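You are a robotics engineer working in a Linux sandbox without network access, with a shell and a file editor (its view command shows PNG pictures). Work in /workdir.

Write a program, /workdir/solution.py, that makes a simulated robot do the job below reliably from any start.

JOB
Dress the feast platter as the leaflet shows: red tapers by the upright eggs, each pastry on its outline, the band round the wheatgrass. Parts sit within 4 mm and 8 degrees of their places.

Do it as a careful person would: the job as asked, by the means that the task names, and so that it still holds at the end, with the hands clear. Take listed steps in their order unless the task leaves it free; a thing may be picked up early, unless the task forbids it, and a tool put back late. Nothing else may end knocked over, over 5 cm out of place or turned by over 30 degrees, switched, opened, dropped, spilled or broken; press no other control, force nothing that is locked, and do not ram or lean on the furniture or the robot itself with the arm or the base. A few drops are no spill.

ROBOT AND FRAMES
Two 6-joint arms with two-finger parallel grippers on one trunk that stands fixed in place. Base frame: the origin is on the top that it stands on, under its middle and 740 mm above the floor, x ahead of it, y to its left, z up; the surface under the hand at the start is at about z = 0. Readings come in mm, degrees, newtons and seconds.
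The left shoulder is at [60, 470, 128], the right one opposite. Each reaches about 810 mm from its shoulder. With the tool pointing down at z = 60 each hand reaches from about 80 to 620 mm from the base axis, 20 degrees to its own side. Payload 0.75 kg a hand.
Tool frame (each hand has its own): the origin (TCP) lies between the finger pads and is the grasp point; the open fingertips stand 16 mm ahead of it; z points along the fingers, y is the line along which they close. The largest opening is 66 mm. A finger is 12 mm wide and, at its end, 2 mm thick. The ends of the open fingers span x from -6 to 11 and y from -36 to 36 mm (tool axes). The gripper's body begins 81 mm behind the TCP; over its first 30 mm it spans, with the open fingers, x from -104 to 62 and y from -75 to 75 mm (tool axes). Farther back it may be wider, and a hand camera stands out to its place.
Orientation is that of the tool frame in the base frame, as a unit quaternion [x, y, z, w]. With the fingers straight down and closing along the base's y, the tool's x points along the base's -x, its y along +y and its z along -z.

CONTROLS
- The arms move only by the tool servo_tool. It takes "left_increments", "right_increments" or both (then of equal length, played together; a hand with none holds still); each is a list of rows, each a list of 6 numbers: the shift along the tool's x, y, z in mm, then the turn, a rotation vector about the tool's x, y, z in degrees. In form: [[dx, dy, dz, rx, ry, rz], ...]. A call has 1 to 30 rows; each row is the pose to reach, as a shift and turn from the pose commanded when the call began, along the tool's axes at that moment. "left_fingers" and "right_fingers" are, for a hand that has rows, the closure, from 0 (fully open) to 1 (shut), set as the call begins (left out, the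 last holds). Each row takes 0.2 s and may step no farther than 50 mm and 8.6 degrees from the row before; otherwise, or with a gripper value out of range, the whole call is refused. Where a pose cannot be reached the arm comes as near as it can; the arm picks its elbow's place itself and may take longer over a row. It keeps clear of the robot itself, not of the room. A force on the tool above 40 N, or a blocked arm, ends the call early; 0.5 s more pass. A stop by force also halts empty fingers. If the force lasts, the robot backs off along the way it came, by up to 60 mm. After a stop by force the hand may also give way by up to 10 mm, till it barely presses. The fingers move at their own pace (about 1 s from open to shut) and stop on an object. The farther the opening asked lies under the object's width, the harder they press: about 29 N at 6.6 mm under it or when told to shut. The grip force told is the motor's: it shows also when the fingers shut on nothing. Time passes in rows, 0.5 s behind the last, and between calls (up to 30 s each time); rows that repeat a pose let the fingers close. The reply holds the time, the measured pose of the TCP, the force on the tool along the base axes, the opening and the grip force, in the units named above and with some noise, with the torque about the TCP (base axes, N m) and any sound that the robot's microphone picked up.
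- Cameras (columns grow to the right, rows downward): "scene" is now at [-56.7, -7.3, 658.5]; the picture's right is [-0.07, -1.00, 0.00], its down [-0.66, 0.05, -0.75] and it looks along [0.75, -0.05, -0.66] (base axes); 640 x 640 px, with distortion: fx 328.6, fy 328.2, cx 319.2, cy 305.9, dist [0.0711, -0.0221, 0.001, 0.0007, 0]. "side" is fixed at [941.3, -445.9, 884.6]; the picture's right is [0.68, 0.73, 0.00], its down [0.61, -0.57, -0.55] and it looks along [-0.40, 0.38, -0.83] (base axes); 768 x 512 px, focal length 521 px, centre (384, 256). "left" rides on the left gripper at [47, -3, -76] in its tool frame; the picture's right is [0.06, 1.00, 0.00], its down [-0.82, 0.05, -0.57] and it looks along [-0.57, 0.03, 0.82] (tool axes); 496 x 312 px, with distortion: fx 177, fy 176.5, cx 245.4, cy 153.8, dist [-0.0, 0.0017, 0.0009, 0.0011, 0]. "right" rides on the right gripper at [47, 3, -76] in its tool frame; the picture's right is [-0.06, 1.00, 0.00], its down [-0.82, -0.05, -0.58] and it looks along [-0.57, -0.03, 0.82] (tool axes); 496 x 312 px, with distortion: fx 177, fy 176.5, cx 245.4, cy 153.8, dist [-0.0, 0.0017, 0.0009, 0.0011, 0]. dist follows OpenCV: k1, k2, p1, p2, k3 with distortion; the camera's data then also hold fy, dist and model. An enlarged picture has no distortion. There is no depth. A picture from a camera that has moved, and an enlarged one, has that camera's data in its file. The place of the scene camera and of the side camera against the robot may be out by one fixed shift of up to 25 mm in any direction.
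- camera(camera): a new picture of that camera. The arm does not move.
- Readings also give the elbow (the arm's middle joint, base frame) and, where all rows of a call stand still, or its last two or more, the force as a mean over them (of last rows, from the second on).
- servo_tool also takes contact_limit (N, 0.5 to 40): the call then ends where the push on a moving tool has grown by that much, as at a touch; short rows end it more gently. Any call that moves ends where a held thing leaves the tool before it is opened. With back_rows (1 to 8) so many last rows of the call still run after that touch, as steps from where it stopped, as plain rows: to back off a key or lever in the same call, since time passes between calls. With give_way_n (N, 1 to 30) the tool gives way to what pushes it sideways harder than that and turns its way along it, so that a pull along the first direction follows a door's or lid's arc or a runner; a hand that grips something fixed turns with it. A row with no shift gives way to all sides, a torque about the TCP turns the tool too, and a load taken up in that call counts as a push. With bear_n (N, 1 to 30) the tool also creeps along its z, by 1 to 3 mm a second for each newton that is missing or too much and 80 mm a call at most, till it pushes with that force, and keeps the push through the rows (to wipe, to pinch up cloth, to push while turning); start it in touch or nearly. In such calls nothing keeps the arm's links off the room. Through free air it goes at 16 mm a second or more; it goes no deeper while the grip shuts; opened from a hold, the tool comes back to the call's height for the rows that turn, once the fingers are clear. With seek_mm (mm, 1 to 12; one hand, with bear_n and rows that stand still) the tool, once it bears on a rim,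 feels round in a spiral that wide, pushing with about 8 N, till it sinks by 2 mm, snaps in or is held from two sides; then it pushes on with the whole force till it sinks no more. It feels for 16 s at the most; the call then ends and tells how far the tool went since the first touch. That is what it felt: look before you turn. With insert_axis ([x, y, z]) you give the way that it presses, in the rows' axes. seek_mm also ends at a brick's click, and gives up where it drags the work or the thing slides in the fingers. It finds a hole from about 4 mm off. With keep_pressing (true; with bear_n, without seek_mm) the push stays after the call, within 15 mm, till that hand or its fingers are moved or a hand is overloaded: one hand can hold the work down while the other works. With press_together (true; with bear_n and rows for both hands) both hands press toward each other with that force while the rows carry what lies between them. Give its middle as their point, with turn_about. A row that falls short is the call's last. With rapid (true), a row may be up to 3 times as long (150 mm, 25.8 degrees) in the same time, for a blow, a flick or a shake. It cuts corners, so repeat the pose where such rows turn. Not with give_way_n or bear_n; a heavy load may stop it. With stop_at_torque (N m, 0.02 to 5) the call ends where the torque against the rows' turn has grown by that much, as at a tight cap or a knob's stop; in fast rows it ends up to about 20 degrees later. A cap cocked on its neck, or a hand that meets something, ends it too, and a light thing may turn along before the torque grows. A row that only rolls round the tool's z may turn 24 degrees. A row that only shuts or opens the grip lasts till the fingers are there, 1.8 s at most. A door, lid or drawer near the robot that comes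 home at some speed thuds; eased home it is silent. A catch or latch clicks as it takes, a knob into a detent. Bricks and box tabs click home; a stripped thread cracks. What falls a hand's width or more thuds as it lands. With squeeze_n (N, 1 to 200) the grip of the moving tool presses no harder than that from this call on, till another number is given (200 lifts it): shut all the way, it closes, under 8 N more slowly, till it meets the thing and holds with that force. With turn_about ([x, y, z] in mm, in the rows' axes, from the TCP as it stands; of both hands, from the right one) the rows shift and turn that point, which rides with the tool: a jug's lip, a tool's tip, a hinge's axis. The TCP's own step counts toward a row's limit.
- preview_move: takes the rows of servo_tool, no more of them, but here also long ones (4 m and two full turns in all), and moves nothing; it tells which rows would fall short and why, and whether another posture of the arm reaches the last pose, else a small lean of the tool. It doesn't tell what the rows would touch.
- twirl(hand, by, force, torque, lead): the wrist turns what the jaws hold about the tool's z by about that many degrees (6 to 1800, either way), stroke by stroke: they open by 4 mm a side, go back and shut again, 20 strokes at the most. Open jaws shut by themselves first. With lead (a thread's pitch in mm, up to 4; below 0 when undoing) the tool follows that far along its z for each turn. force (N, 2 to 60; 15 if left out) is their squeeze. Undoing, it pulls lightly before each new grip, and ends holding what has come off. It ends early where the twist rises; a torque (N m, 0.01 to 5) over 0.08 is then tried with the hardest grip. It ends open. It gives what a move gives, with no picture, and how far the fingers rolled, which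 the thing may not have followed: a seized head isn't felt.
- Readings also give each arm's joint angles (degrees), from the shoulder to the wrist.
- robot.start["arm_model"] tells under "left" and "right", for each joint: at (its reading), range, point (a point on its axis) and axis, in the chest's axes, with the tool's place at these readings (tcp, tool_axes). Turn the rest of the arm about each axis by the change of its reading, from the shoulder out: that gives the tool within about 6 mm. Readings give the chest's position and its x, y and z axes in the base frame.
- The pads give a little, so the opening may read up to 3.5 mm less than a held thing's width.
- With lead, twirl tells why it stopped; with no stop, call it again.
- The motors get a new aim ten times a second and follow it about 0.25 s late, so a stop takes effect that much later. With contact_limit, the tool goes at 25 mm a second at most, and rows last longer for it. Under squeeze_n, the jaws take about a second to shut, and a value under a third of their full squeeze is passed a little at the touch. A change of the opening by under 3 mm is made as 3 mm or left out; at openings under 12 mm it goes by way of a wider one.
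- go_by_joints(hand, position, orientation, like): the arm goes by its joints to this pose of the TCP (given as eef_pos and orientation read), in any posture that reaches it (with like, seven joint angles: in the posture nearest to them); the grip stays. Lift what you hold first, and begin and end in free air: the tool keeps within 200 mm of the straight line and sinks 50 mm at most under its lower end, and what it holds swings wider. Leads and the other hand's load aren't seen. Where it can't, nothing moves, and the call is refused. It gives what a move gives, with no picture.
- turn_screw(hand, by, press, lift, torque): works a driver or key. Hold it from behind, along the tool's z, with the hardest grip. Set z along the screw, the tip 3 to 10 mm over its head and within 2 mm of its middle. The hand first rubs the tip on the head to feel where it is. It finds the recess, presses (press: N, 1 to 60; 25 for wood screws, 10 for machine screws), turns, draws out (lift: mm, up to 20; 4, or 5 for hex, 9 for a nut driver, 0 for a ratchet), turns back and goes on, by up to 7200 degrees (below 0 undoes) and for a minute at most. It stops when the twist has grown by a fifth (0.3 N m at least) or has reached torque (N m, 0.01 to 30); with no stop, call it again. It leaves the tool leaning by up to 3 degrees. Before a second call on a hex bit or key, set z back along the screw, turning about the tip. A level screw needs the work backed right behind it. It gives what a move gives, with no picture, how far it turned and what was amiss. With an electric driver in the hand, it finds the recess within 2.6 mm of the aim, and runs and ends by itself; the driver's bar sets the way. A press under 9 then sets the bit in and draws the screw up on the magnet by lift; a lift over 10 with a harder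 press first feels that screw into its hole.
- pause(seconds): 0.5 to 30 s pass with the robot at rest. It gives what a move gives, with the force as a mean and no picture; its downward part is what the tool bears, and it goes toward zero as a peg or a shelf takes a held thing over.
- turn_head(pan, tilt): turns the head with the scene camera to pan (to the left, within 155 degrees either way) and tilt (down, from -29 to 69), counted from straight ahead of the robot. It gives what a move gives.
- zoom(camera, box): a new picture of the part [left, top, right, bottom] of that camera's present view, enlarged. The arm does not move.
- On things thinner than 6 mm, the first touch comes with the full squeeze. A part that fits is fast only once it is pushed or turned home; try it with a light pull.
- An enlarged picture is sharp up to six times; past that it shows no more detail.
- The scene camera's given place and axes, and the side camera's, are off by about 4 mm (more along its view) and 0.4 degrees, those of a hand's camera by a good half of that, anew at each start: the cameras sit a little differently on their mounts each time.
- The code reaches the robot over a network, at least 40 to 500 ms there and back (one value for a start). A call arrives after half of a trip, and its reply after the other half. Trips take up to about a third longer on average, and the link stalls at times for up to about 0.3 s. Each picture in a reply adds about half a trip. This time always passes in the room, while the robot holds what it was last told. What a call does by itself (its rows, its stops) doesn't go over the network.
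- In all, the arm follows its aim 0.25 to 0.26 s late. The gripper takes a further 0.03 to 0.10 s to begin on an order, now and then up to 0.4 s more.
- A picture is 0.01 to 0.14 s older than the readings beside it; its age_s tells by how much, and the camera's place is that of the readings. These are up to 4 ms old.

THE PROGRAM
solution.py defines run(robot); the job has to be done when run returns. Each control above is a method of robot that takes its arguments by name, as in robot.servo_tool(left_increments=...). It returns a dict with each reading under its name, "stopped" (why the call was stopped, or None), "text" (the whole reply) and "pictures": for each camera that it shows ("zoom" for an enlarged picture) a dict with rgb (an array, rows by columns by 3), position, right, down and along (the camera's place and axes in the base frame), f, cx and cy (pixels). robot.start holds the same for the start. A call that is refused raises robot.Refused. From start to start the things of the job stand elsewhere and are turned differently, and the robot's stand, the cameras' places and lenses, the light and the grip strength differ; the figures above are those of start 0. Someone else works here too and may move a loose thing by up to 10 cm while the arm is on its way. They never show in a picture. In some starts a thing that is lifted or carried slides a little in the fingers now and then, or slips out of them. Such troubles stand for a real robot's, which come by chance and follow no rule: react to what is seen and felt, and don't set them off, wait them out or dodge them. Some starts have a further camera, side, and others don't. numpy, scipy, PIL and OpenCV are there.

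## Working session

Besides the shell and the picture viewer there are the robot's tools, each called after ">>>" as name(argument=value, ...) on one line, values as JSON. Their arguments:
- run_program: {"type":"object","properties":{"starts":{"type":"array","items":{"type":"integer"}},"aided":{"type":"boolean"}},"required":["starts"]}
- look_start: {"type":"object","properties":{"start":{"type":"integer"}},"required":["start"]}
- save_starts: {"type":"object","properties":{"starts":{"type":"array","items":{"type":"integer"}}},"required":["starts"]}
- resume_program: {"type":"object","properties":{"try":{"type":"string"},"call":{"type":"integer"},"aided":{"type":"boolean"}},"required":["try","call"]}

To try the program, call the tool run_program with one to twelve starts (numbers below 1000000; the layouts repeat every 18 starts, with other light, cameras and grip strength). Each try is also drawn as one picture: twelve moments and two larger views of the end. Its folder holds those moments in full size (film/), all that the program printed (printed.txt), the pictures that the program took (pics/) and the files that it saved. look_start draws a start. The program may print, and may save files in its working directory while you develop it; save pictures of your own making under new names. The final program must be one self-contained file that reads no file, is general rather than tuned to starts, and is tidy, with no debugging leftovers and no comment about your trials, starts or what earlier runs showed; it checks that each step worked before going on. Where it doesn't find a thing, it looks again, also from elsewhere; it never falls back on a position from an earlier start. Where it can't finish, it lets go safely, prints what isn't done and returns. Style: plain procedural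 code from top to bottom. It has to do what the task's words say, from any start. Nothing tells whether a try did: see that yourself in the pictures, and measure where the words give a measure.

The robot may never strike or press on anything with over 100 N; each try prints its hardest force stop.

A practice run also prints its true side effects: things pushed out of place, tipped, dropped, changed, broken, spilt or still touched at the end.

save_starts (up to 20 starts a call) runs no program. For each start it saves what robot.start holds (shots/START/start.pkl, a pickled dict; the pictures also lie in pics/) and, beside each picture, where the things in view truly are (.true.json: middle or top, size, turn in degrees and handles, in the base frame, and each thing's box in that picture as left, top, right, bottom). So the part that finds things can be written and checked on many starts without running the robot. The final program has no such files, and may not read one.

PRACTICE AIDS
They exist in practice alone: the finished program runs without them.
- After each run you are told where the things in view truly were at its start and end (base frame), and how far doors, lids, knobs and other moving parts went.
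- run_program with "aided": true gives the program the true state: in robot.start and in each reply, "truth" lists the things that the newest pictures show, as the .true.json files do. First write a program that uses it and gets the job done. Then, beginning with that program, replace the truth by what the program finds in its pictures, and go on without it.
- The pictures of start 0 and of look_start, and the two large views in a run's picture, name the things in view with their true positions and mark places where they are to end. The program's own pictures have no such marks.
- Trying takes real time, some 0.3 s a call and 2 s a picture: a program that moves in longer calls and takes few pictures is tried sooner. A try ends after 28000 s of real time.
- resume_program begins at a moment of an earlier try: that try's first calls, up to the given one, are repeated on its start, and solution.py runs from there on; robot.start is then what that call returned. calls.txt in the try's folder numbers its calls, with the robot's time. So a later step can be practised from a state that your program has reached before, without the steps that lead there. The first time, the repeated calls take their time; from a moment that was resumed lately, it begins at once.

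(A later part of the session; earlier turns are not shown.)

>>> run_program(starts=[0,3,6,7,9,10,11,12,14,15,16,17], aided=true)

```text
start 0: the program ran to its end; ended at 1574 s after 871 calls; force stops 0; side effects: none; picture: runs/017_start0/film.png
truly, at the start (base frame, mm): copper feast platter middle [522.0, -47.0, 13.0], turned 89.0 degrees; wheatgrass pot middle [493.0, -388.0, 59.0], turned -92.0 degrees; red band middle [529.0, -301.0, 19.0], turned 31.0 degrees; red taper middle [385.0, -435.0, 55.0], turned 90.0 degrees; red taper middle [385.0, -285.0, 55.0], turned 90.0 degrees; red taper middle [438.0, -360.0, 55.0], turned 90.0 degrees; yellow taper middle [385.0, -360.0, 55.0], turned 90.0 degrees; yellow taper middle [438.0, -435.0, 55.0], turned 90.0 degrees; yellow taper middle [438.0, -285.0, 55.0], turned 90.0 degrees; feast egg middle [664.0, -440.0, 27.0], turned 16.0 degrees; feast egg middle [697.0, -354.0, 19.0], turned -104.0 degrees; feast egg middle [665.0, -264.0, 27.0], turned -50.0 degrees; saffron pakhlava middle [393.0, 205.0, 24.0], turned -179.0 degrees; saffron pakhlava middle [392.0, 280.0, 24.0], turned -179.0 degrees; saffron pakhlava middle [390.0, 355.0, 24.0], turned -179.0 degrees; saffron pakhlava middle [490.0, 207.0, 24.0], turned -179.0 degrees
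truly, at the end (base frame, mm): copper feast platter middle [524.0, -42.0, 13.0], turned 87.0 degrees; wheatgrass pot middle [524.0, -42.0, 54.0], turned -145.0 degrees; red band middle [523.0, -41.0, 50.0], turned -39.0 degrees; red taper middle [553.0, -100.0, 50.0], turned -8.0 degrees; red taper middle [559.0, 11.0, 50.0], turned -142.0 degrees; red taper middle [460.0, -39.0, 50.0], turned -66.0 degrees; yellow taper middle [494.0, 15.0, 50.0], turned 64.0 degrees; yellow taper middle [587.0, -46.0, 50.0], turned 130.0 degrees; yellow taper middle [488.0, -96.0, 50.0], turned 9.0 degrees; feast egg middle [402.0, -36.0, 34.0], turned 41.0 degrees; feast egg middle [579.0, -151.0, 33.0], turned 30.0 degrees; feast egg middle [590.0, 60.0, 32.0], turned -93.0 degrees; saffron pakhlava middle [627.0, -109.0, 19.0], turned 146.0 degrees; saffron pakhlava middle [517.0, -166.0, 19.0], turned -92.0 degrees; saffron pakhlava middle [530.0, 80.0, 19.0], turned 87.0 degrees; saffron pakhlava middle [633.0, 14.0, 19.0], turned 28.0 degrees
Trouble: the yellow taper is no longer where it was
Trouble: a hand did not get to the platter's rim
The platter is dressed.

start 3: the program ran to its end; ended at 1904 s after 934 calls; force stops 0; side effects: none; picture: runs/017_start3/film.png
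truly, at the start (base frame, mm): copper feast platter middle [522.0, -41.0, 13.0], turned 90.0 degrees; wheatgrass pot middle [545.0, -390.0, 59.0], turned 134.0 degrees; red band middle [536.0, -304.0, 19.0], turned 90.0 degrees; red taper middle [405.0, -433.0, 55.0], turned 90.0 degrees; red taper middle [406.0, -283.0, 55.0], turned 90.0 degrees; red taper middle [458.0, -358.0, 55.0], turned 90.0 degrees; yellow taper middle [405.0, -358.0, 55.0], turned 90.0 degrees; yellow taper middle [458.0, -433.0, 55.0], turned 90.0 degrees; yellow taper middle [459.0, -283.0, 55.0], turned 90.0 degrees; feast egg middle [686.0, -414.0, 27.0], turned -1.0 degrees; feast egg middle [620.0, -360.0, 39.0], turned 90.0 degrees; feast egg middle [621.0, -282.0, 39.0], turned 90.0 degrees; saffron pakhlava middle [406.0, 176.0, 24.0], turned -29.0 degrees; saffron pakhlava middle [386.0, 283.0, 24.0], turned 178.0 degrees; saffron pakhlava middle [389.0, 358.0, 24.0], turned 178.0 degrees; saffron pakhlava middle [502.0, 185.0, 24.0], turned 92.0 degrees
truly, at the end (base frame, mm): copper feast platter middle [525.0, -38.0, 13.0], turned 87.0 degrees; wheatgrass pot middle [525.0, -38.0, 54.0], turned 96.0 degrees; red band middle [526.0, -38.0, 50.0], turned -12.0 degrees; red taper middle [561.0, 16.0, 50.0], turned 83.0 degrees; red taper middle [461.0, -34.0, 50.0], turned 7.0 degrees; red taper middle [554.0, -95.0, 50.0], turned 11.0 degrees; yellow taper middle [490.0, -91.0, 50.0], turned 20.0 degrees; yellow taper middle [496.0, 20.0, 50.0], turned -18.0 degrees; yellow taper middle [589.0, -41.0, 50.0], turned 53.0 degrees; feast egg middle [403.0, -31.0, 32.0], turned 57.0 degrees; feast egg middle [580.0, -147.0, 32.0], turned -153.0 degrees; feast egg middle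 [592.0, 64.0, 32.0], turned 177.0 degrees; saffron pakhlava middle [518.0, -159.0, 19.0], turned 89.0 degrees; saffron pakhlava middle [531.0, 84.0, 19.0], turned 86.0 degrees; saffron pakhlava middle [415.0, -93.0, 19.0], turned -154.0 degrees; saffron pakhlava middle [635.0, 17.0, 19.0], turned 27.0 degrees
Trouble: turning the platter was stopped: stopped in row 4 (right hand): the held thing left the tool; the commanded pose is now the measured one
Trouble: turning the platter was stopped: stopped in row 6 (right hand): the held thing left the tool; the commanded pose is now the measured one
Trouble: turning the platter was stopped: stopped in row 4 (left hand): the held thing left the tool; the commanded pose is now the measured one
The platter is dressed.

start 6: the program ran to its end; ended at 2071 s after 1012 calls; force stops 0; side effects: none; picture: runs/017_start6/film.png
truly, at the start (base frame, mm): copper feast platter middle [520.0, -40.0, 13.0], turned 90.0 degrees; wheatgrass pot middle [505.0, -374.0, 59.0], turned -168.0 degrees; red band middle [528.0, -272.0, 19.0], turned 20.0 degrees; red taper middle [385.0, -435.0, 55.0], turned 90.0 degrees; red taper middle [385.0, -285.0, 55.0], turned 90.0 degrees; red taper middle [438.0, -360.0, 55.0], turned 90.0 degrees; yellow taper middle [385.0, -360.0, 55.0], turned 90.0 degrees; yellow taper middle [438.0, -435.0, 55.0], turned 90.0 degrees; yellow taper middle [438.0, -285.0, 55.0], turned 90.0 degrees; feast egg middle [696.0, -427.0, 27.0], turned 162.0 degrees; feast egg middle [600.0, -360.0, 39.0], turned 90.0 degrees; feast egg middle [693.0, -326.0, 27.0], turned 56.0 degrees; saffron pakhlava middle [406.0, 174.0, 24.0], turned -29.0 degrees; saffron pakhlava middle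 [400.0, 280.0, 24.0], turned -180.0 degrees; saffron pakhlava middle [400.0, 355.0, 24.0], turned -180.0 degrees; saffron pakhlava middle [556.0, 178.0, 24.0], turned -150.0 degrees
truly, at the end (base frame, mm): copper feast platter middle [523.0, -41.0, 13.0], turned 91.0 degrees; wheatgrass pot middle [523.0, -41.0, 54.0], turned 164.0 degrees; red band middle [523.0, -40.0, 50.0], turned -66.0 degrees; red taper middle [459.0, -43.0, 50.0], turned -60.0 degrees; red taper middle [554.0, 15.0, 50.0], turned -138.0 degrees; red taper middle [557.0, -96.0, 50.0], turned -21.0 degrees; yellow taper middle [588.0, -40.0, 50.0], turned 107.0 degrees; yellow taper middle [490.0, 14.0, 50.0], turned 95.0 degrees; yellow taper middle [492.0, -98.0, 50.0], turned -111.0 degrees; feast egg middle [582.0, 66.0, 34.0], turned 134.0 degrees; feast egg middle [401.0, -44.0, 32.0], turned 1.0 degrees; feast egg middle [587.0, -145.0, 32.0], turned 151.0 degrees; saffron pakhlava middle [527.0, -163.0, 19.0], turned -89.0 degrees; saffron pakhlava middle [416.0, 18.0, 19.0], turned 152.0 degrees; saffron pakhlava middle [627.0, 22.0, 19.0], turned -148.0 degrees; saffron pakhlava middle [419.0, -104.0, 19.0], turned 30.0 degrees
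Trouble: the egg is no longer where it was
Trouble: a hand did not get to the platter's rim
Trouble: a move was stopped: stopped in row 6 (left hand): the held thing left the tool; the commanded pose is now the measured one
Trouble: turning the platter was stopped: stopped in row 6 (left hand): the held thing left the tool; the commanded pose is now the measured one
Trouble: turning the platter was stopped: stopped in row 5 (left hand): the held thing left the tool; the commanded pose is now the measured one
Trouble: turning the platter was stopped: stopped in row 8 (left hand): the held thing left the tool; the commanded pose is now the measured one
Trouble: the left hand did not get to its place
The platter is dressed.

start 7: the program ran to its end; ended at 1682 s after 884 calls; force stops 0; side effects: none; picture: runs/017_start7/film.png
truly, at the start (base frame, mm): copper feast platter middle [475.0, 15.0, 13.0], turned 93.0 degrees; wheatgrass pot middle [465.0, -365.0, 59.0], turned 90.0 degrees; red band middle [451.0, -227.0, 19.0], turned -61.0 degrees; red taper middle [335.0, -385.0, 55.0], turned 90.0 degrees; red taper middle [335.0, -235.0, 55.0], turned 90.0 degrees; red taper middle [388.0, -310.0, 55.0], turned 90.0 degrees; yellow taper middle [335.0, -310.0, 55.0], turned 90.0 degrees; yellow taper middle [388.0, -385.0, 55.0], turned 90.0 degrees; yellow taper middle [388.0, -235.0, 55.0], turned 90.0 degrees; feast egg middle [636.0, -354.0, 27.0], turned -178.0 degrees; feast egg middle [550.0, -310.0, 40.0], turned 90.0 degrees; feast egg middle [645.0, -211.0, 19.0], turned 53.0 degrees; saffron pakhlava middle [341.0, 243.0, 24.0], turned -7.0 degrees; saffron pakhlava middle [405.0, 323.0, 24.0], turned 162.0 degrees;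 saffron pakhlava middle [367.0, 413.0, 24.0], turned -70.0 degrees; saffron pakhlava middle [447.0, 255.0, 24.0], turned 180.0 degrees
truly, at the end (base frame, mm): copper feast platter middle [479.0, 18.0, 13.0], turned 90.0 degrees; wheatgrass pot middle [479.0, 18.0, 54.0], turned 39.0 degrees; red band middle [479.0, 18.0, 50.0], turned -150.0 degrees; red taper middle [511.0, -37.0, 50.0], turned -2.0 degrees; red taper middle [510.0, 74.0, 50.0], turned 162.0 degrees; red taper middle [414.0, 18.0, 50.0], turned -68.0 degrees; yellow taper middle [543.0, 19.0, 50.0], turned 61.0 degrees; yellow taper middle [446.0, 74.0, 50.0], turned -31.0 degrees; yellow taper middle [447.0, -37.0, 50.0], turned 7.0 degrees; feast egg middle [357.0, 18.0, 34.0], turned -161.0 degrees; feast egg middle [540.0, -87.0, 32.0], turned -150.0 degrees; feast egg middle [539.0, 124.0, 34.0], turned 107.0 degrees; saffron pakhlava middle [584.0, -42.0, 19.0], turned -30.0 degrees; saffron pakhlava middle [479.0, -105.0, 19.0], turned -89.0 degrees; saffron pakhlava middle [479.0, 140.0, 19.0], turned 90.0 degrees; saffron pakhlava middle [373.0, -46.0, 19.0], turned -150.0 degrees
Trouble: the shekerbura is no longer where it was
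Trouble: the left hand did not get to its place
Trouble: the shekerbura was not found
The platter is dressed.

start 9: the program ran to its end; ended at 1648 s after 929 calls; force stops 0; side effects: none; picture: runs/017_start9/film.png
truly, at the start (base frame, mm): copper feast platter middle [508.0, -43.0, 13.0], turned 90.0 degrees; wheatgrass pot middle [507.0, -386.0, 59.0], turned 4.0 degrees; red band middle [545.0, -270.0, 19.0], turned -74.0 degrees; red taper middle [385.0, -435.0, 55.0], turned 90.0 degrees; red taper middle [385.0, -285.0, 55.0], turned 90.0 degrees; red taper middle [438.0, -360.0, 55.0], turned 90.0 degrees; yellow taper middle [385.0, -360.0, 55.0], turned 90.0 degrees; yellow taper middle [438.0, -435.0, 55.0], turned 90.0 degrees; yellow taper middle [438.0, -285.0, 55.0], turned 90.0 degrees; feast egg middle [600.0, -438.0, 39.0], turned 90.0 degrees; feast egg middle [680.0, -391.0, 27.0], turned -179.0 degrees; feast egg middle [706.0, -313.0, 19.0], turned -130.0 degrees; saffron pakhlava middle [414.0, 217.0, 24.0], turned 169.0 degrees; saffron pakhlava middle [400.0, 280.0, 24.0], turned 180.0 degrees; saffron pakhlava middle [653.0, 178.0, 21.0], turned 84.0 degrees; saffron pakhlava middle [497.0, 205.0, 24.0], turned 180.0 degrees
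truly, at the end (base frame, mm): copper feast platter middle [509.0, -44.0, 13.0], turned 93.0 degrees; wheatgrass pot middle [509.0, -44.0, 54.0], turned -45.0 degrees; red band middle [510.0, -45.0, 50.0], turned 162.0 degrees; red taper middle [539.0, 13.0, 50.0], turned -105.0 degrees; red taper middle [544.0, -98.0, 50.0], turned -34.0 degrees; red taper middle [445.0, -47.0, 50.0], turned -101.0 degrees; yellow taper middle [475.0, 10.0, 50.0], turned -52.0 degrees; yellow taper middle [573.0, -41.0, 50.0], turned 88.0 degrees; yellow taper middle [479.0, -101.0, 50.0], turned 148.0 degrees; feast egg middle [387.0, -49.0, 32.0], turned 93.0 degrees; feast egg middle [566.0, 64.0, 34.0], turned 77.0 degrees; feast egg middle [575.0, -147.0, 34.0], turned -167.0 degrees; saffron pakhlava middle [613.0, 22.0, 19.0], turned 34.0 degrees; saffron pakhlava middle [618.0, -101.0, 19.0], turned 152.0 degrees; saffron pakhlava middle [710.0, 98.0, 14.0], turned 80.0 degrees; saffron pakhlava middle [505.0, 78.0, 19.0], turned -88.0 degrees
Trouble: a move was stopped: stopped in row 6 (left hand): the held thing left the tool; the commanded pose is now the measured one
Trouble: the pakhlava is no longer where it was
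Trouble: no way was found to move the pakhlava
Trouble: no way was found to move the pakhlava
Trouble: no way was found to move the pakhlava
Trouble: no way was found to move the pakhlava
Trouble: no way was found to move the pakhlava
Trouble: no way was found to move the pakhlava
Trouble: no way was found to move the pakhlava
Trouble: a hand missed the platter's rim
Not done: one pakhlava is not in its place.

start 10: the program ran to its end; ended at 1837 s after 974 calls; force stops 0; side effects: none; picture: runs/017_start10/film.png
truly, at the start (base frame, mm): copper feast platter middle [499.0, -35.0, 13.0], turned 90.0 degrees; wheatgrass pot middle [498.0, -441.0, 59.0], turned 138.0 degrees; red band middle [515.0, -305.0, 19.0], turned 90.0 degrees; red taper middle [385.0, -435.0, 55.0], turned 90.0 degrees; red taper middle [385.0, -285.0, 55.0], turned 90.0 degrees; red taper middle [438.0, -360.0, 55.0], turned 90.0 degrees; yellow taper middle [385.0, -360.0, 55.0], turned 90.0 degrees; yellow taper middle [438.0, -435.0, 55.0], turned 90.0 degrees; yellow taper middle [438.0, -285.0, 55.0], turned 90.0 degrees; feast egg middle [688.0, -388.0, 27.0], turned 177.0 degrees; feast egg middle [600.0, -360.0, 39.0], turned 90.0 degrees; feast egg middle [600.0, -282.0, 39.0], turned 90.0 degrees; saffron pakhlava middle [417.0, 202.0, 24.0], turned 33.0 degrees; saffron pakhlava middle [428.0, 273.0, 24.0], turned -177.0 degrees; saffron pakhlava middle [424.0, 348.0, 24.0], turned -177.0 degrees; saffron pakhlava middle [528.0, 203.0, 24.0], turned -177.0 degrees
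truly, at the end (base frame, mm): copper feast platter middle [505.0, -33.0, 13.0], turned 86.0 degrees; wheatgrass pot middle [505.0, -33.0, 54.0], turned 100.0 degrees; red band middle [505.0, -33.0, 50.0], turned 34.0 degrees; red taper middle [534.0, -90.0, 50.0], turned 31.0 degrees; red taper middle [540.0, 21.0, 50.0], turned -143.0 degrees; red taper middle [441.0, -29.0, 50.0], turned -69.0 degrees; yellow taper middle [476.0, 25.0, 50.0], turned -33.0 degrees; yellow taper middle [470.0, -86.0, 50.0], turned 46.0 degrees; yellow taper middle [569.0, -37.0, 50.0], turned 83.0 degrees; feast egg middle [559.0, -142.0, 32.0], turned 86.0 degrees; feast egg middle [383.0, -25.0, 32.0], turned -64.0 degrees; feast egg middle [573.0, 69.0, 32.0], turned 176.0 degrees; saffron pakhlava middle [615.0, 23.0, 19.0], turned -153.0 degrees; saffron pakhlava middle [395.0, -87.0, 19.0], turned 26.0 degrees; saffron pakhlava middle [497.0, -155.0, 19.0], turned 87.0 degrees; saffron pakhlava middle [607.0, -100.0, 19.0], turned -34.0 degrees
Trouble: the fingers missed the band
Trouble: a hand missed the platter's rim
Trouble: turning the platter was stopped: stopped in row 6 (right hand): the held thing left the tool; the commanded pose is now the measured one
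Trouble: turning the platter was stopped: stopped in row 5 (right hand): the held thing left the tool; the commanded pose is now the measured one
Trouble: turning the platter was stopped: stopped in row 6 (right hand): the held thing left the tool; the commanded pose is now the measured one
Trouble: turning the platter was stopped: stopped in row 5 (right hand): the held thing left the tool; the commanded pose is now the measured one
Trouble: no way was found to move the shekerbura
Trouble: no way was found to move the shekerbura
Trouble: no way was found to move the shekerbura
Trouble: no way was found to move the shekerbura
Trouble: no way was found to move the shekerbura
Not done: one shekerbura is not in its place.

start 11: the program ran to its end; ended at 1634 s after 876 calls; force stops 0; side effects: none; picture: runs/017_start11/film.png
truly, at the start (base frame, mm): copper feast platter middle [530.0, 14.0, 13.0], turned -89.0 degrees; wheatgrass pot middle [677.0, -384.0, 49.0], turned 172.0 degrees; red band middle [497.0, -215.0, 19.0], turned -32.0 degrees; red taper middle [385.0, -385.0, 55.0], turned 90.0 degrees; red taper middle [385.0, -235.0, 55.0], turned 90.0 degrees; red taper middle [438.0, -310.0, 55.0], turned 90.0 degrees; yellow taper middle [385.0, -310.0, 55.0], turned 90.0 degrees; yellow taper middle [438.0, -385.0, 55.0], turned 90.0 degrees; yellow taper middle [438.0, -235.0, 55.0], turned 90.0 degrees; feast egg middle [600.0, -388.0, 40.0], turned 90.0 degrees; feast egg middle [684.0, -307.0, 19.0], turned -70.0 degrees; feast egg middle [712.0, -219.0, 19.0], turned 50.0 degrees; saffron pakhlava middle [400.0, 255.0, 24.0], turned 180.0 degrees; saffron pakhlava middle [400.0, 330.0, 24.0], turned 180.0 degrees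; saffron pakhlava middle [400.0, 405.0, 24.0], turned 180.0 degrees; saffron pakhlava middle [505.0, 281.0, 24.0], turned 88.0 degrees
truly, at the end (base frame, mm): copper feast platter middle [533.0, 13.0, 13.0], turned -92.0 degrees; wheatgrass pot middle [533.0, 13.0, 54.0], turned -106.0 degrees; red band middle [534.0, 13.0, 50.0], turned -86.0 degrees; red taper middle [503.0, 70.0, 50.0], turned -33.0 degrees; red taper middle [500.0, -42.0, 50.0], turned 7.0 degrees; red taper middle [598.0, 11.0, 50.0], turned -140.0 degrees; yellow taper middle [567.0, 68.0, 50.0], turned -152.0 degrees; yellow taper middle [469.0, 15.0, 50.0], turned -31.0 degrees; yellow taper middle [564.0, -44.0, 50.0], turned -1.0 degrees; feast egg middle [476.0, 120.0, 34.0], turned -53.0 degrees; feast egg middle [655.0, 9.0, 34.0], turned 38.0 degrees; feast egg middle [469.0, -91.0, 34.0], turned -75.0 degrees; saffron pakhlava middle [638.0, -50.0, 19.0], turned 149.0 degrees; saffron pakhlava middle [426.0, -46.0, 19.0], turned -152.0 degrees; saffron pakhlava middle [430.0, 76.0, 19.0], turned 148.0 degrees; saffron pakhlava middle [531.0, -110.0, 19.0], turned 88.0 degrees
Trouble: the yellow taper is no longer where it was
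Trouble: a hand did not get to the platter's rim
Trouble: the pakhlava is no longer where it was
The platter is dressed.

start 12: the program ran to its end; ended at 2768 s after 1439 calls; force stops 0; side effects: none; picture: runs/017_start12/film.png
truly, at the start (base frame, mm): copper feast platter middle [539.0, -42.0, 13.0], turned 89.0 degrees; wheatgrass pot middle [501.0, -433.0, 59.0], turned -149.0 degrees; red band middle [523.0, -271.0, 19.0], turned 23.0 degrees; red taper middle [385.0, -435.0, 55.0], turned 90.0 degrees; red taper middle [385.0, -285.0, 55.0], turned 90.0 degrees; red taper middle [438.0, -360.0, 55.0], turned 90.0 degrees; yellow taper middle [385.0, -360.0, 55.0], turned 90.0 degrees; yellow taper middle [438.0, -435.0, 55.0], turned 90.0 degrees; yellow taper middle [438.0, -285.0, 55.0], turned 90.0 degrees; feast egg middle [600.0, -438.0, 39.0], turned 90.0 degrees; feast egg middle [706.0, -403.0, 19.0], turned -88.0 degrees; feast egg middle [676.0, -328.0, 27.0], turned -145.0 degrees; saffron pakhlava middle [407.0, 189.0, 24.0], turned -94.0 degrees; saffron pakhlava middle [387.0, 287.0, 24.0], turned 178.0 degrees; saffron pakhlava middle [389.0, 362.0, 24.0], turned 178.0 degrees; saffron pakhlava middle [481.0, 209.0, 24.0], turned 178.0 degrees
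truly, at the end (base frame, mm): copper feast platter middle [541.0, -43.0, 13.0], turned 88.0 degrees; wheatgrass pot middle [541.0, -43.0, 54.0], turned -173.0 degrees; red band middle [542.0, -43.0, 50.0], turned -46.0 degrees; red taper middle [575.0, 12.0, 50.0], turned -125.0 degrees; red taper middle [477.0, -40.0, 50.0], turned 9.0 degrees; red taper middle [571.0, -99.0, 50.0], turned -5.0 degrees; yellow taper middle [384.0, -360.0, 55.0], turned 90.0 degrees; yellow taper middle [507.0, -97.0, 50.0], turned 9.0 degrees; yellow taper middle [511.0, 14.0, 50.0], turned -129.0 degrees; feast egg middle [606.0, 61.0, 34.0], turned -11.0 degrees; feast egg middle [419.0, -38.0, 32.0], turned -152.0 degrees; feast egg middle [598.0, -151.0, 34.0], turned 5.0 degrees; saffron pakhlava middle [645.0, -108.0, 19.0], turned 148.0 degrees; saffron pakhlava middle [536.0, -166.0, 19.0], turned -91.0 degrees; saffron pakhlava middle [433.0, -101.0, 19.0], turned 28.0 degrees; saffron pakhlava middle [609.0, 141.0, 17.0], turned 171.0 degrees
Trouble: the red taper is no longer where it was
Trouble: no way was found to move the red taper
Trouble: no way was found to move the red taper
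Trouble: no way was found to move the red taper
Trouble: no way was found to move the red taper
Trouble: no way was found to move the red taper
Trouble: no way was found to move the red taper
Trouble: no way was found to move the red taper
Trouble: no way was found to move the red taper
Trouble: turning the platter was stopped: stopped in row 6 (right hand): the held thing left the tool; the commanded pose is now the measured one
Trouble: the pakhlava slipped out
Trouble: turning the platter was stopped: stopped in row 7 (right hand): the held thing left the tool; the commanded pose is now the measured one
Trouble: the pakhlava was not found
Trouble: the pakhlava was not found
Trouble: the pakhlava was not found
Trouble: the pakhlava was not found
Trouble: the pakhlava was not found
Trouble: the pakhlava was not found
Trouble: the pakhlava was not found
Trouble: the pakhlava was not found
Trouble: the pakhlava was not found
Trouble: turning the platter was stopped: stopped in row 9 (left hand): the held thing left the tool; the commanded pose is now the measured one
Not done: one red taper is not in its place; one yellow taper is not in its place; one pakhlava is not in its place.

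start 14: the program ran to its end; ended at 1846 s after 965 calls; force stops 0; side effects: none; picture: runs/017_start14/film.png
truly, at the start (base frame, mm): copper feast platter middle [520.0, -40.0, 13.0], turned 90.0 degrees; wheatgrass pot middle [678.0, -274.0, 49.0], turned -79.0 degrees; red band middle [515.0, -264.0, 19.0], turned -161.0 degrees; red taper middle [385.0, -435.0, 55.0], turned 90.0 degrees; red taper middle [385.0, -285.0, 55.0], turned 90.0 degrees; red taper middle [438.0, -360.0, 55.0], turned 90.0 degrees; yellow taper middle [385.0, -360.0, 55.0], turned 90.0 degrees; yellow taper middle [438.0, -435.0, 55.0], turned 90.0 degrees; yellow taper middle [438.0, -285.0, 55.0], turned 90.0 degrees; feast egg middle [600.0, -438.0, 39.0], turned 90.0 degrees; feast egg middle [600.0, -360.0, 39.0], turned 90.0 degrees; feast egg middle [600.0, -282.0, 39.0], turned 90.0 degrees; saffron pakhlava middle [400.0, 205.0, 24.0], turned 180.0 degrees; saffron pakhlava middle [400.0, 280.0, 24.0], turned 180.0 degrees; saffron pakhlava middle [400.0, 355.0, 24.0], turned 180.0 degrees; saffron pakhlava middle [497.0, 205.0, 24.0], turned 180.0 degrees
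truly, at the end (base frame, mm): copper feast platter middle [527.0, -42.0, 13.0], turned 86.0 degrees; wheatgrass pot middle [528.0, -42.0, 54.0], turned -9.0 degrees; red band middle [528.0, -43.0, 50.0], turned 97.0 degrees; red taper middle [556.0, -100.0, 50.0], turned -13.0 degrees; red taper middle [463.0, -38.0, 50.0], turned -24.0 degrees; red taper middle [563.0, 11.0, 50.0], turned 158.0 degrees; yellow taper middle [492.0, -96.0, 50.0], turned 7.0 degrees; yellow taper middle [499.0, 15.0, 50.0], turned 85.0 degrees; yellow taper middle [592.0, -46.0, 50.0], turned 71.0 degrees; feast egg middle [582.0, -152.0, 32.0], turned -154.0 degrees; feast egg middle [595.0, 59.0, 32.0], turned -34.0 degrees; feast egg middle [406.0, -35.0, 33.0], turned -94.0 degrees; saffron pakhlava middle [520.0, -165.0, 19.0], turned 87.0 degrees; saffron pakhlava middle [638.0, 11.0, 19.0], turned 27.0 degrees; saffron pakhlava middle [630.0, -111.0, 19.0], turned -34.0 degrees; saffron pakhlava middle [426.0, 26.0, 19.0], turned -34.0 degrees
Trouble: the pakhlava is no longer where it was
Trouble: a hand missed the platter's rim
Trouble: turning the platter was stopped: stopped in row 4 (left hand): the held thing left the tool; the commanded pose is now the measured one
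Trouble: turning the platter was stopped: stopped in row 4 (left hand): the held thing left the tool; the commanded pose is now the measured one
Trouble: turning the platter was stopped: stopped in row 6 (left hand): the held thing left the tool; the commanded pose is now the measured one
Trouble: turning the platter was stopped: stopped in row 6 (left hand): the held thing left the tool; the commanded pose is now the measured one
The platter is dressed.

start 15: the program ran to its end; ended at 1610 s after 853 calls; force stops 0; side effects: none; picture: runs/017_start15/film.png
truly, at the start (base frame, mm): copper feast platter middle [504.0, -37.0, 13.0], turned 91.0 degrees; wheatgrass pot middle [512.0, -385.0, 59.0], turned 118.0 degrees; red band middle [497.0, -266.0, 19.0], turned 115.0 degrees; red taper middle [385.0, -435.0, 55.0], turned 90.0 degrees; red taper middle [385.0, -285.0, 55.0], turned 90.0 degrees; red taper middle [438.0, -360.0, 55.0], turned 90.0 degrees; yellow taper middle [385.0, -360.0, 55.0], turned 90.0 degrees; yellow taper middle [438.0, -435.0, 55.0], turned 90.0 degrees; yellow taper middle [438.0, -285.0, 55.0], turned 90.0 degrees; feast egg middle [689.0, -391.0, 27.0], turned -164.0 degrees; feast egg middle [600.0, -360.0, 39.0], turned 90.0 degrees; feast egg middle [666.0, -299.0, 27.0], turned 68.0 degrees; saffron pakhlava middle [517.0, 192.0, 24.0], turned -167.0 degrees; saffron pakhlava middle [400.0, 280.0, 24.0], turned 180.0 degrees; saffron pakhlava middle [400.0, 355.0, 24.0], turned 180.0 degrees; saffron pakhlava middle [694.0, 188.0, 14.0], turned 78.0 degrees
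truly, at the end (base frame, mm): copper feast platter middle [507.0, -39.0, 13.0], turned 93.0 degrees; wheatgrass pot middle [507.0, -39.0, 54.0], turned 79.0 degrees; red band middle [507.0, -39.0, 50.0], turned 38.0 degrees; red taper middle [536.0, 19.0, 50.0], turned 84.0 degrees; red taper middle [543.0, -92.0, 50.0], turned 16.0 degrees; red taper middle [443.0, -43.0, 50.0], turned -104.0 degrees; yellow taper middle [472.0, 15.0, 50.0], turned -31.0 degrees; yellow taper middle [571.0, -35.0, 50.0], turned 102.0 degrees; yellow taper middle [478.0, -96.0, 50.0], turned 150.0 degrees; feast egg middle [562.0, 70.0, 34.0], turned 18.0 degrees; feast egg middle [385.0, -46.0, 32.0], turned 3.0 degrees; feast egg middle [574.0, -141.0, 32.0], turned -147.0 degrees; saffron pakhlava middle [515.0, -161.0, 19.0], turned 94.0 degrees; saffron pakhlava middle [617.0, -94.0, 19.0], turned 153.0 degrees; saffron pakhlava middle [404.0, -108.0, 19.0], turned 33.0 degrees; saffron pakhlava middle [399.0, 16.0, 19.0], turned -25.0 degrees
Trouble: a hand did not get to the platter's rim
Trouble: no way was found to move the shekerbura
Trouble: no way was found to move the shekerbura
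Trouble: no way was found to move the shekerbura
Trouble: no way was found to move the shekerbura
Trouble: no way was found to move the shekerbura
Trouble: no way was found to move the shekerbura
Trouble: no way was found to move the shekerbura
Trouble: no way was found to move the shekerbura
Not done: one shekerbura is not in its place.

start 16: the program ran to its end; ended at 1876 s after 1076 calls; force stops 0; side effects: none; picture: runs/017_start16/film.png
truly, at the start (base frame, mm): copper feast platter middle [520.0, -40.0, 13.0], turned 90.0 degrees; wheatgrass pot middle [546.0, -441.0, 59.0], turned -76.0 degrees; red band middle [492.0, -338.0, 19.0], turned -171.0 degrees; red taper middle [385.0, -435.0, 55.0], turned 90.0 degrees; red taper middle [385.0, -285.0, 55.0], turned 90.0 degrees; red taper middle [438.0, -360.0, 55.0], turned 90.0 degrees; yellow taper middle [385.0, -360.0, 55.0], turned 90.0 degrees; yellow taper middle [438.0, -435.0, 55.0], turned 90.0 degrees; yellow taper middle [438.0, -285.0, 55.0], turned 90.0 degrees; feast egg middle [686.0, -393.0, 27.0], turned 169.0 degrees; feast egg middle [600.0, -360.0, 39.0], turned 90.0 degrees; feast egg middle [683.0, -311.0, 27.0], turned 101.0 degrees; saffron pakhlava middle [400.0, 205.0, 24.0], turned 180.0 degrees; saffron pakhlava middle [400.0, 280.0, 24.0], turned 180.0 degrees; saffron pakhlava middle [400.0, 355.0, 24.0], turned 180.0 degrees; saffron pakhlava middle [694.0, 282.0, 14.0], turned -92.0 degrees
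truly, at the end (base frame, mm): copper feast platter middle [521.0, -41.0, 13.0], turned 91.0 degrees; wheatgrass pot middle [521.0, -42.0, 54.0], turned -128.0 degrees; red band middle [522.0, -42.0, 50.0], turned 90.0 degrees; red taper middle [555.0, -96.0, 50.0], turned 11.0 degrees; red taper middle [457.0, -43.0, 50.0], turned -78.0 degrees; red taper middle [552.0, 15.0, 50.0], turned 104.0 degrees; yellow taper middle [488.0, 14.0, 50.0], turned -67.0 degrees; yellow taper middle [490.0, -98.0, 50.0], turned 86.0 degrees; yellow taper middle [586.0, -40.0, 50.0], turned 112.0 degrees; feast egg middle [584.0, -146.0, 32.0], turned -89.0 degrees; feast egg middle [399.0, -44.0, 32.0], turned 91.0 degrees; feast egg middle [580.0, 65.0, 34.0], turned 40.0 degrees; saffron pakhlava middle [414.0, 17.0, 19.0], turned 151.0 degrees; saffron pakhlava middle [629.0, -101.0, 19.0], turned 151.0 degrees; saffron pakhlava middle [628.0, 22.0, 19.0], turned -148.0 degrees; saffron pakhlava middle [523.0, -165.0, 19.0], turned -87.0 degrees
Trouble: the shekerbura slipped out
Trouble: the shekerbura was not found
Trouble: the shekerbura was not found
Trouble: the shekerbura was not found
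Trouble: the shekerbura was not found
Trouble: the shekerbura was not found
Trouble: the shekerbura was not found
Trouble: no way was found to move the shekerbura
Trouble: no way was found to move the shekerbura
Trouble: no way was found to move the shekerbura
Not done: one shekerbura is not in its place.

start 17: the program ran to its end; ended at 1548 s after 857 calls; force stops 0; side effects: none; picture: runs/017_start17/film.png
truly, at the start (base frame, mm): copper feast platter middle [525.0, -43.0, 13.0], turned 93.0 degrees; wheatgrass pot middle [515.0, -415.0, 59.0], turned 90.0 degrees; red band middle [515.0, -305.0, 19.0], turned 90.0 degrees; red taper middle [385.0, -435.0, 55.0], turned 90.0 degrees; red taper middle [385.0, -285.0, 55.0], turned 90.0 degrees; red taper middle [438.0, -360.0, 55.0], turned 90.0 degrees; yellow taper middle [385.0, -360.0, 55.0], turned 90.0 degrees; yellow taper middle [438.0, -435.0, 55.0], turned 90.0 degrees; yellow taper middle [438.0, -285.0, 55.0], turned 90.0 degrees; feast egg middle [697.0, -434.0, 27.0], turned 110.0 degrees; feast egg middle [680.0, -356.0, 27.0], turned -62.0 degrees; feast egg middle [667.0, -268.0, 27.0], turned -16.0 degrees; saffron pakhlava middle [417.0, 192.0, 24.0], turned -96.0 degrees; saffron pakhlava middle [400.0, 280.0, 24.0], turned 180.0 degrees; saffron pakhlava middle [581.0, 364.0, 24.0], turned 153.0 degrees; saffron pakhlava middle [497.0, 205.0, 24.0], turned 180.0 degrees
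truly, at the end (base frame, mm): copper feast platter middle [527.0, -44.0, 13.0], turned 95.0 degrees; wheatgrass pot middle [527.0, -44.0, 54.0], turned 29.0 degrees; red band middle [525.0, -45.0, 50.0], turned 32.0 degrees; red taper middle [463.0, -49.0, 50.0], turned 31.0 degrees; red taper middle [554.0, 14.0, 50.0], turned 138.0 degrees; red taper middle [563.0, -97.0, 50.0], turned 4.0 degrees; yellow taper middle [490.0, 9.0, 50.0], turned 92.0 degrees; yellow taper middle [499.0, -102.0, 50.0], turned 49.0 degrees; yellow taper middle [591.0, -38.0, 50.0], turned 71.0 degrees; feast egg middle [579.0, 67.0, 34.0], turned -153.0 degrees; feast egg middle [405.0, -54.0, 32.0], turned 5.0 degrees; feast egg middle [596.0, -144.0, 32.0], turned 155.0 degrees; saffron pakhlava middle [425.0, -114.0, 19.0], turned -146.0 degrees; saffron pakhlava middle [515.0, 80.0, 19.0], turned -85.0 degrees; saffron pakhlava middle [417.0, 7.0, 19.0], turned 155.0 degrees; saffron pakhlava middle [536.0, -166.0, 19.0], turned -84.0 degrees
Trouble: a hand missed the platter's rim
Trouble: turning the platter was stopped: stopped in row 7 (right hand): the held thing left the tool; the commanded pose is now the measured one
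The platter is dressed.
```

```bash
cd /workdir; for s in 0 3 6 7 9 10 11 12 14 15 16 17; do echo "== $s"; grep -E "NUDGE|admit (shek|pakh)|LOOK" runs/017_start$s/log.txt | awk '!seen[$3$4$5$6$7]++' | sed -E 's/ +/ /g' | cut -c1-190 | head -14; done
```

```text
== 0
== 3
== 6
 627/234 1255s admit pakhlava [412.1 184.3 10.1] yaw 151 tilt 1 a 0.86
 787/287 1593s admit shekerbura [694.7 247.7 0.1] yaw -6 tilt 0 a 0.81
 902/324 1828s NUDGE shekerbura [694.7 247.7 0.1] yaw -6 -> [703.6 253.4 0. ] yaw 36 tip [665.5 217.6 6.2] [703.3 221.4 6.2] lean 30
 904/325 1837s NUDGE shekerbura [694.5 248. 0.4] yaw -6 -> [706.3 249.3 0. ] yaw 38 tip [666.8 235.5 6.2] [702.6 222.9 6.2] lean 30
 920/328 1873s NUDGE shekerbura [694.5 248.3 0.1] yaw -6 -> [712.5 249.6 0. ] yaw 37 tip [667.3 243. 6.2] [703.1 230.5 6.2] lean 30
 933/331 1901s admit shekerbura [712.9 249. 0.2] yaw 19 tilt 0 a 0.88
== 7
 742/278 1351s admit shekerbura [592.1 226.4 14.7] yaw -46 tilt 27 a 0.45
 742/278 1351s NUDGE shekerbura [592.1 226.4 14.7] yaw -46 -> [620.4 224.8 0. ] yaw 21 tip [557.2 227. 14.9] [608.1 203.6 14.9] lean 15
 744/279 1367s NUDGE shekerbura [600.1 233. 8.5] yaw -37 -> [625.9 209.8 0. ] yaw -84 tip [581. 249.1 14.9] [626.8 229. 14.9] lean 15
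 757/281 1392s NUDGE shekerbura [602.9 227.9 8.6] yaw -46 -> [627. 204.7 0. ] yaw -89 tip [583.8 244. 14.9] [629.5 223.7 14.9] lean 15
 759/282 1400s NUDGE shekerbura [601.7 231. 10.5] yaw -33 -> [619.8 223. 0. ] yaw 18 tip [576.6 238.3 14.9] [605.6 205.2 14.9] lean 15
 780/295 1426s LOOK AROUND shekerbura
 809/306 1523s admit shekerbura [608.3 239.9 3.7] yaw 30 tilt 13 a 0.85
== 9
 576/216 998s admit pakhlava [409.4 230.6 10.2] yaw 165 tilt 0 a 0.84
 676/250 1182s admit pakhlava [697.2 111.7 0.1] yaw 65 tilt 0 a 0.62
 676/250 1182s NUDGE pakhlava [697.2 111.7 0.1] yaw 65 -> [704.7 111.4 0. ] yaw 92 tip [671.2 102.2 7.7] [693.8 89.5 7.7] lean 50
 678/251 1194s NUDGE pakhlava [696.8 111.6 0.5] yaw 65 -> [704.4 111.2 0. ] yaw 92 tip [670.8 102.1 7.7] [693.5 89.4 7.7] lean 50
 692/254 1219s admit pakhlava [706.5 112. 0.1] yaw 79 tilt 0 a 0.60
 819/309 1408s NUDGE shekerbura [652.1 297.2 9.4] yaw 142 -> [679.1 306.1 0. ] yaw 125 tip [618.3 283. 14.9] [649.9 304.1 14.9] lean 15
 821/310 1416s NUDGE shekerbura [656.4 298.8 6.5] yaw 142 -> [674. 291.4 0. ] yaw 112 tip [626.6 308.2 15.4] [664.1 314.1 15.4] lean 20
 832/312 1441s admit shekerbura [670.5 294.6 -0. ] yaw 141 tilt 1 a 0.82
 832/312 1441s NUDGE shekerbura [670.5 294.6 -0. ] yaw 141 -> [678.2 275.1 0. ] yaw 105 tip [657.1 324.9 5.8] [685.8 299.9 5.8] lean 25
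 834/313 1450s NUDGE shekerbura [669.6 295.3 0.6] yaw 142 -> [677.3 275.9 0. ] yaw 105 tip [656.1 325.6 5.8] [684.8 300.7 5.8] lean 25
 843/315 1472s admit shekerbura [676.6 279.3 -0. ] yaw 122 tilt 1 a 0.83
== 10
 894/304 1656s NUDGE shekerbura [690.4 207.4 11.4] yaw 148 -> [717.5 224.6 0. ] yaw -150 tip [657. 192. 17.] [718.9 194.6 17. ] lean 40
 896/305 1663s NUDGE shekerbura [694. 204.5 6.7] yaw -46 -> [716.1 204.4 0. ] yaw 36 tip [652.7 199. 17. ] [715.4 172.8 17. ] lean 40
 907/308 1690s admit shekerbura [702.2 209.2 -0.1] yaw 164 tilt 2 a 0.79
 907/308 1690s NUDGE shekerbura [702.2 209.2 -0.1] yaw 164 -> [712.1 229.7 0. ] yaw -141 tip [682. 174.8 17. ] [731.5 201. 17. ] lean 40
 909/309 1700s NUDGE shekerbura [702.5 209.4 -0.2] yaw 164 -> [712.2 229.8 0. ] yaw -141 tip [682.3 175. 17. ] [731.7 201.2 17. ] lean 40
 920/312 1726s admit shekerbura [713.4 226.9 2.8] yaw -179 tilt 5 a 0.82
 920/312 1726s NUDGE shekerbura [713.4 226.9 2.8] yaw -179 -> [717.2 236.2 0. ] yaw -148 tip [702.4 189.6 7. ] [730.3 205.4 7. ] lean 40
 922/313 1735s NUDGE shekerbura [716.4 228.5 1.2] yaw -177 -> [717.1 220.5 0. ] yaw 168 tip [713.1 270.2 6.7] [727.1 256. 6.7] lean 35
 934/316 1758s admit shekerbura [714.8 222.5 2.8] yaw 175 tilt 5 a 0.82
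 934/316 1758s NUDGE shekerbura [714.8 222.5 2.8] yaw 175 -> [712.8 241.5 0. ] yaw -134 tip [715.7 177.5 7.4] [748.4 223. 7.4] lean 45
== 11
 736/271 1379s admit pakhlava [702.9 319.2 0.2] yaw 16 tilt 0 a 0.57
== 12
 872/429 1516s LOOK AROUND pakhlava
1346/669 2533s NUDGE shekerbura [636.5 217.6 6.8] yaw -7 -> [664.8 238. 0. ] yaw 29 tip [609.1 196.2 15.4] [653.9 218.4 15.4] lean 20
1348/670 2568s NUDGE shekerbura [636.6 217.2 6.7] yaw -7 -> [664.8 237.7 0. ] yaw 29 tip [609.2 195.9 15.4] [654. 218. 15.4] lean 20
1364/679 2592s admit shekerbura [666.2 222.6 -0.1] yaw 5 tilt 1 a 0.87
== 14
 423/168 783s admit pakhlava [425.5 338.7 10.2] yaw 0 tilt 0 a 0.77
 873/297 1626s NUDGE shekerbura [701.1 352.9 0.1] yaw 166 -> [698.1 338. 0. ] yaw 124 tip [708.7 394.1 5.8] [730.5 355.9 5.8] lean 25
 875/298 1635s NUDGE shekerbura [700.9 354.3 -0.1] yaw 166 -> [687.8 336.6 0. ] yaw 114 tip [724.7 394.4 5.8] [729.4 338.6 5.8] lean 25
 885/300 1662s admit shekerbura [695.3 320.5 0.1] yaw 145 tilt 0 a 0.81
== 15
 586/232 1064s NUDGE pakhlava [689. 181.5 0.2] yaw 78 -> [696.9 197.9 0. ] yaw 114 tip [674.2 141.8 6.7] [698.5 171.1 6.7] lean 35
 588/233 1081s NUDGE pakhlava [688.2 181.4 0.4] yaw 79 -> [696.2 197.7 0. ] yaw 114 tip [673.5 141.6 6.7] [697.7 170.9 6.7] lean 35
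 600/236 1114s admit pakhlava [702.6 196.2 0.1] yaw -81 tilt 0 a 0.66
 704/276 1312s NUDGE shekerbura [621.5 200.6 9.2] yaw -16 -> [627.2 187.4 10. ] yaw -63 tip [609.9 247.9 15.4] [637.8 213.9 15.4] lean 20
 714/279 1338s admit shekerbura [622.5 184.9 10. ] yaw -20 tilt 0 a 0.84
 714/279 1338s NUDGE shekerbura [662.3 330.3 -0.1] yaw 176 -> [668.2 349.3 0. ] yaw -138 tip [649.4 294.3 10.2] [684.5 320.7 10.2] lean 20
 716/280 1352s NUDGE shekerbura [661. 330.1 1. ] yaw 177 -> [681.3 335.3 0. ] yaw -145 tip [630.6 322.8 15.4] [667.6 314.2 15.4] lean 20
 730/283 1381s admit shekerbura [679.6 326.4 0.1] yaw -179 tilt 0 a 0.81
 730/283 1381s NUDGE shekerbura [679.6 326.4 0.1] yaw -179 -> [676.4 340.3 0. ] yaw -153 tip [686.6 282. 5.8] [701.6 310.2 5.8] lean 25
 732/284 1393s NUDGE shekerbura [679.7 326.3 0.3] yaw -179 -> [684.9 343. 0. ] yaw -142 tip [666.7 290.3 5.8] [697.1 313.2 5.8] lean 25
 743/287 1418s admit shekerbura [688.2 341.7 0.2] yaw -166 tilt 0 a 0.83
 774/297 1466s NUDGE shekerbura [622.5 184.9 10. ] yaw -20 -> [628.3 186.7 10. ] yaw 5 tip [585.6 159.1 15.4] [611.6 158.2 15.4] lean 20
 776/298 1474s NUDGE shekerbura [624.2 185.1 9.5] yaw -20 -> [630. 186.9 10. ] yaw 5 tip [587.4 159.2 15.4] [613.4 158.4 15.4] lean 20
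 786/301 1495s admit shekerbura [632.6 191.7 10. ] yaw -14 tilt 1 a 0.83
== 16
 587/228 956s NUDGE pakhlava [690.1 278.7 0. ] yaw 87 -> [693.5 285.7 0. ] yaw 113 tip [679.8 239.7 6.2] [701.5 253.9 6.2] lean 30
 589/229 973s NUDGE pakhlava [689.8 278.5 0.2] yaw 88 -> [694.2 288.4 0. ] yaw 111 tip [681.6 238.9 5.8] [695.4 260.9 5.8] lean 25
 601/231 1006s admit pakhlava [699.1 290.3 0.1] yaw -76 tilt 0 a 0.69
 838/337 1362s LOOK AROUND shekerbura
1005/425 1735s admit shekerbura [447.6 506.9 0. ] yaw 58 tilt 0 a 0.40
1032/442 1784s admit shekerbura [444.2 510.8 0. ] yaw 75 tilt 0 a 0.40
1059/459 1838s admit shekerbura [452. 500.4 0. ] yaw 14 tilt 0 a 0.35
== 17
```

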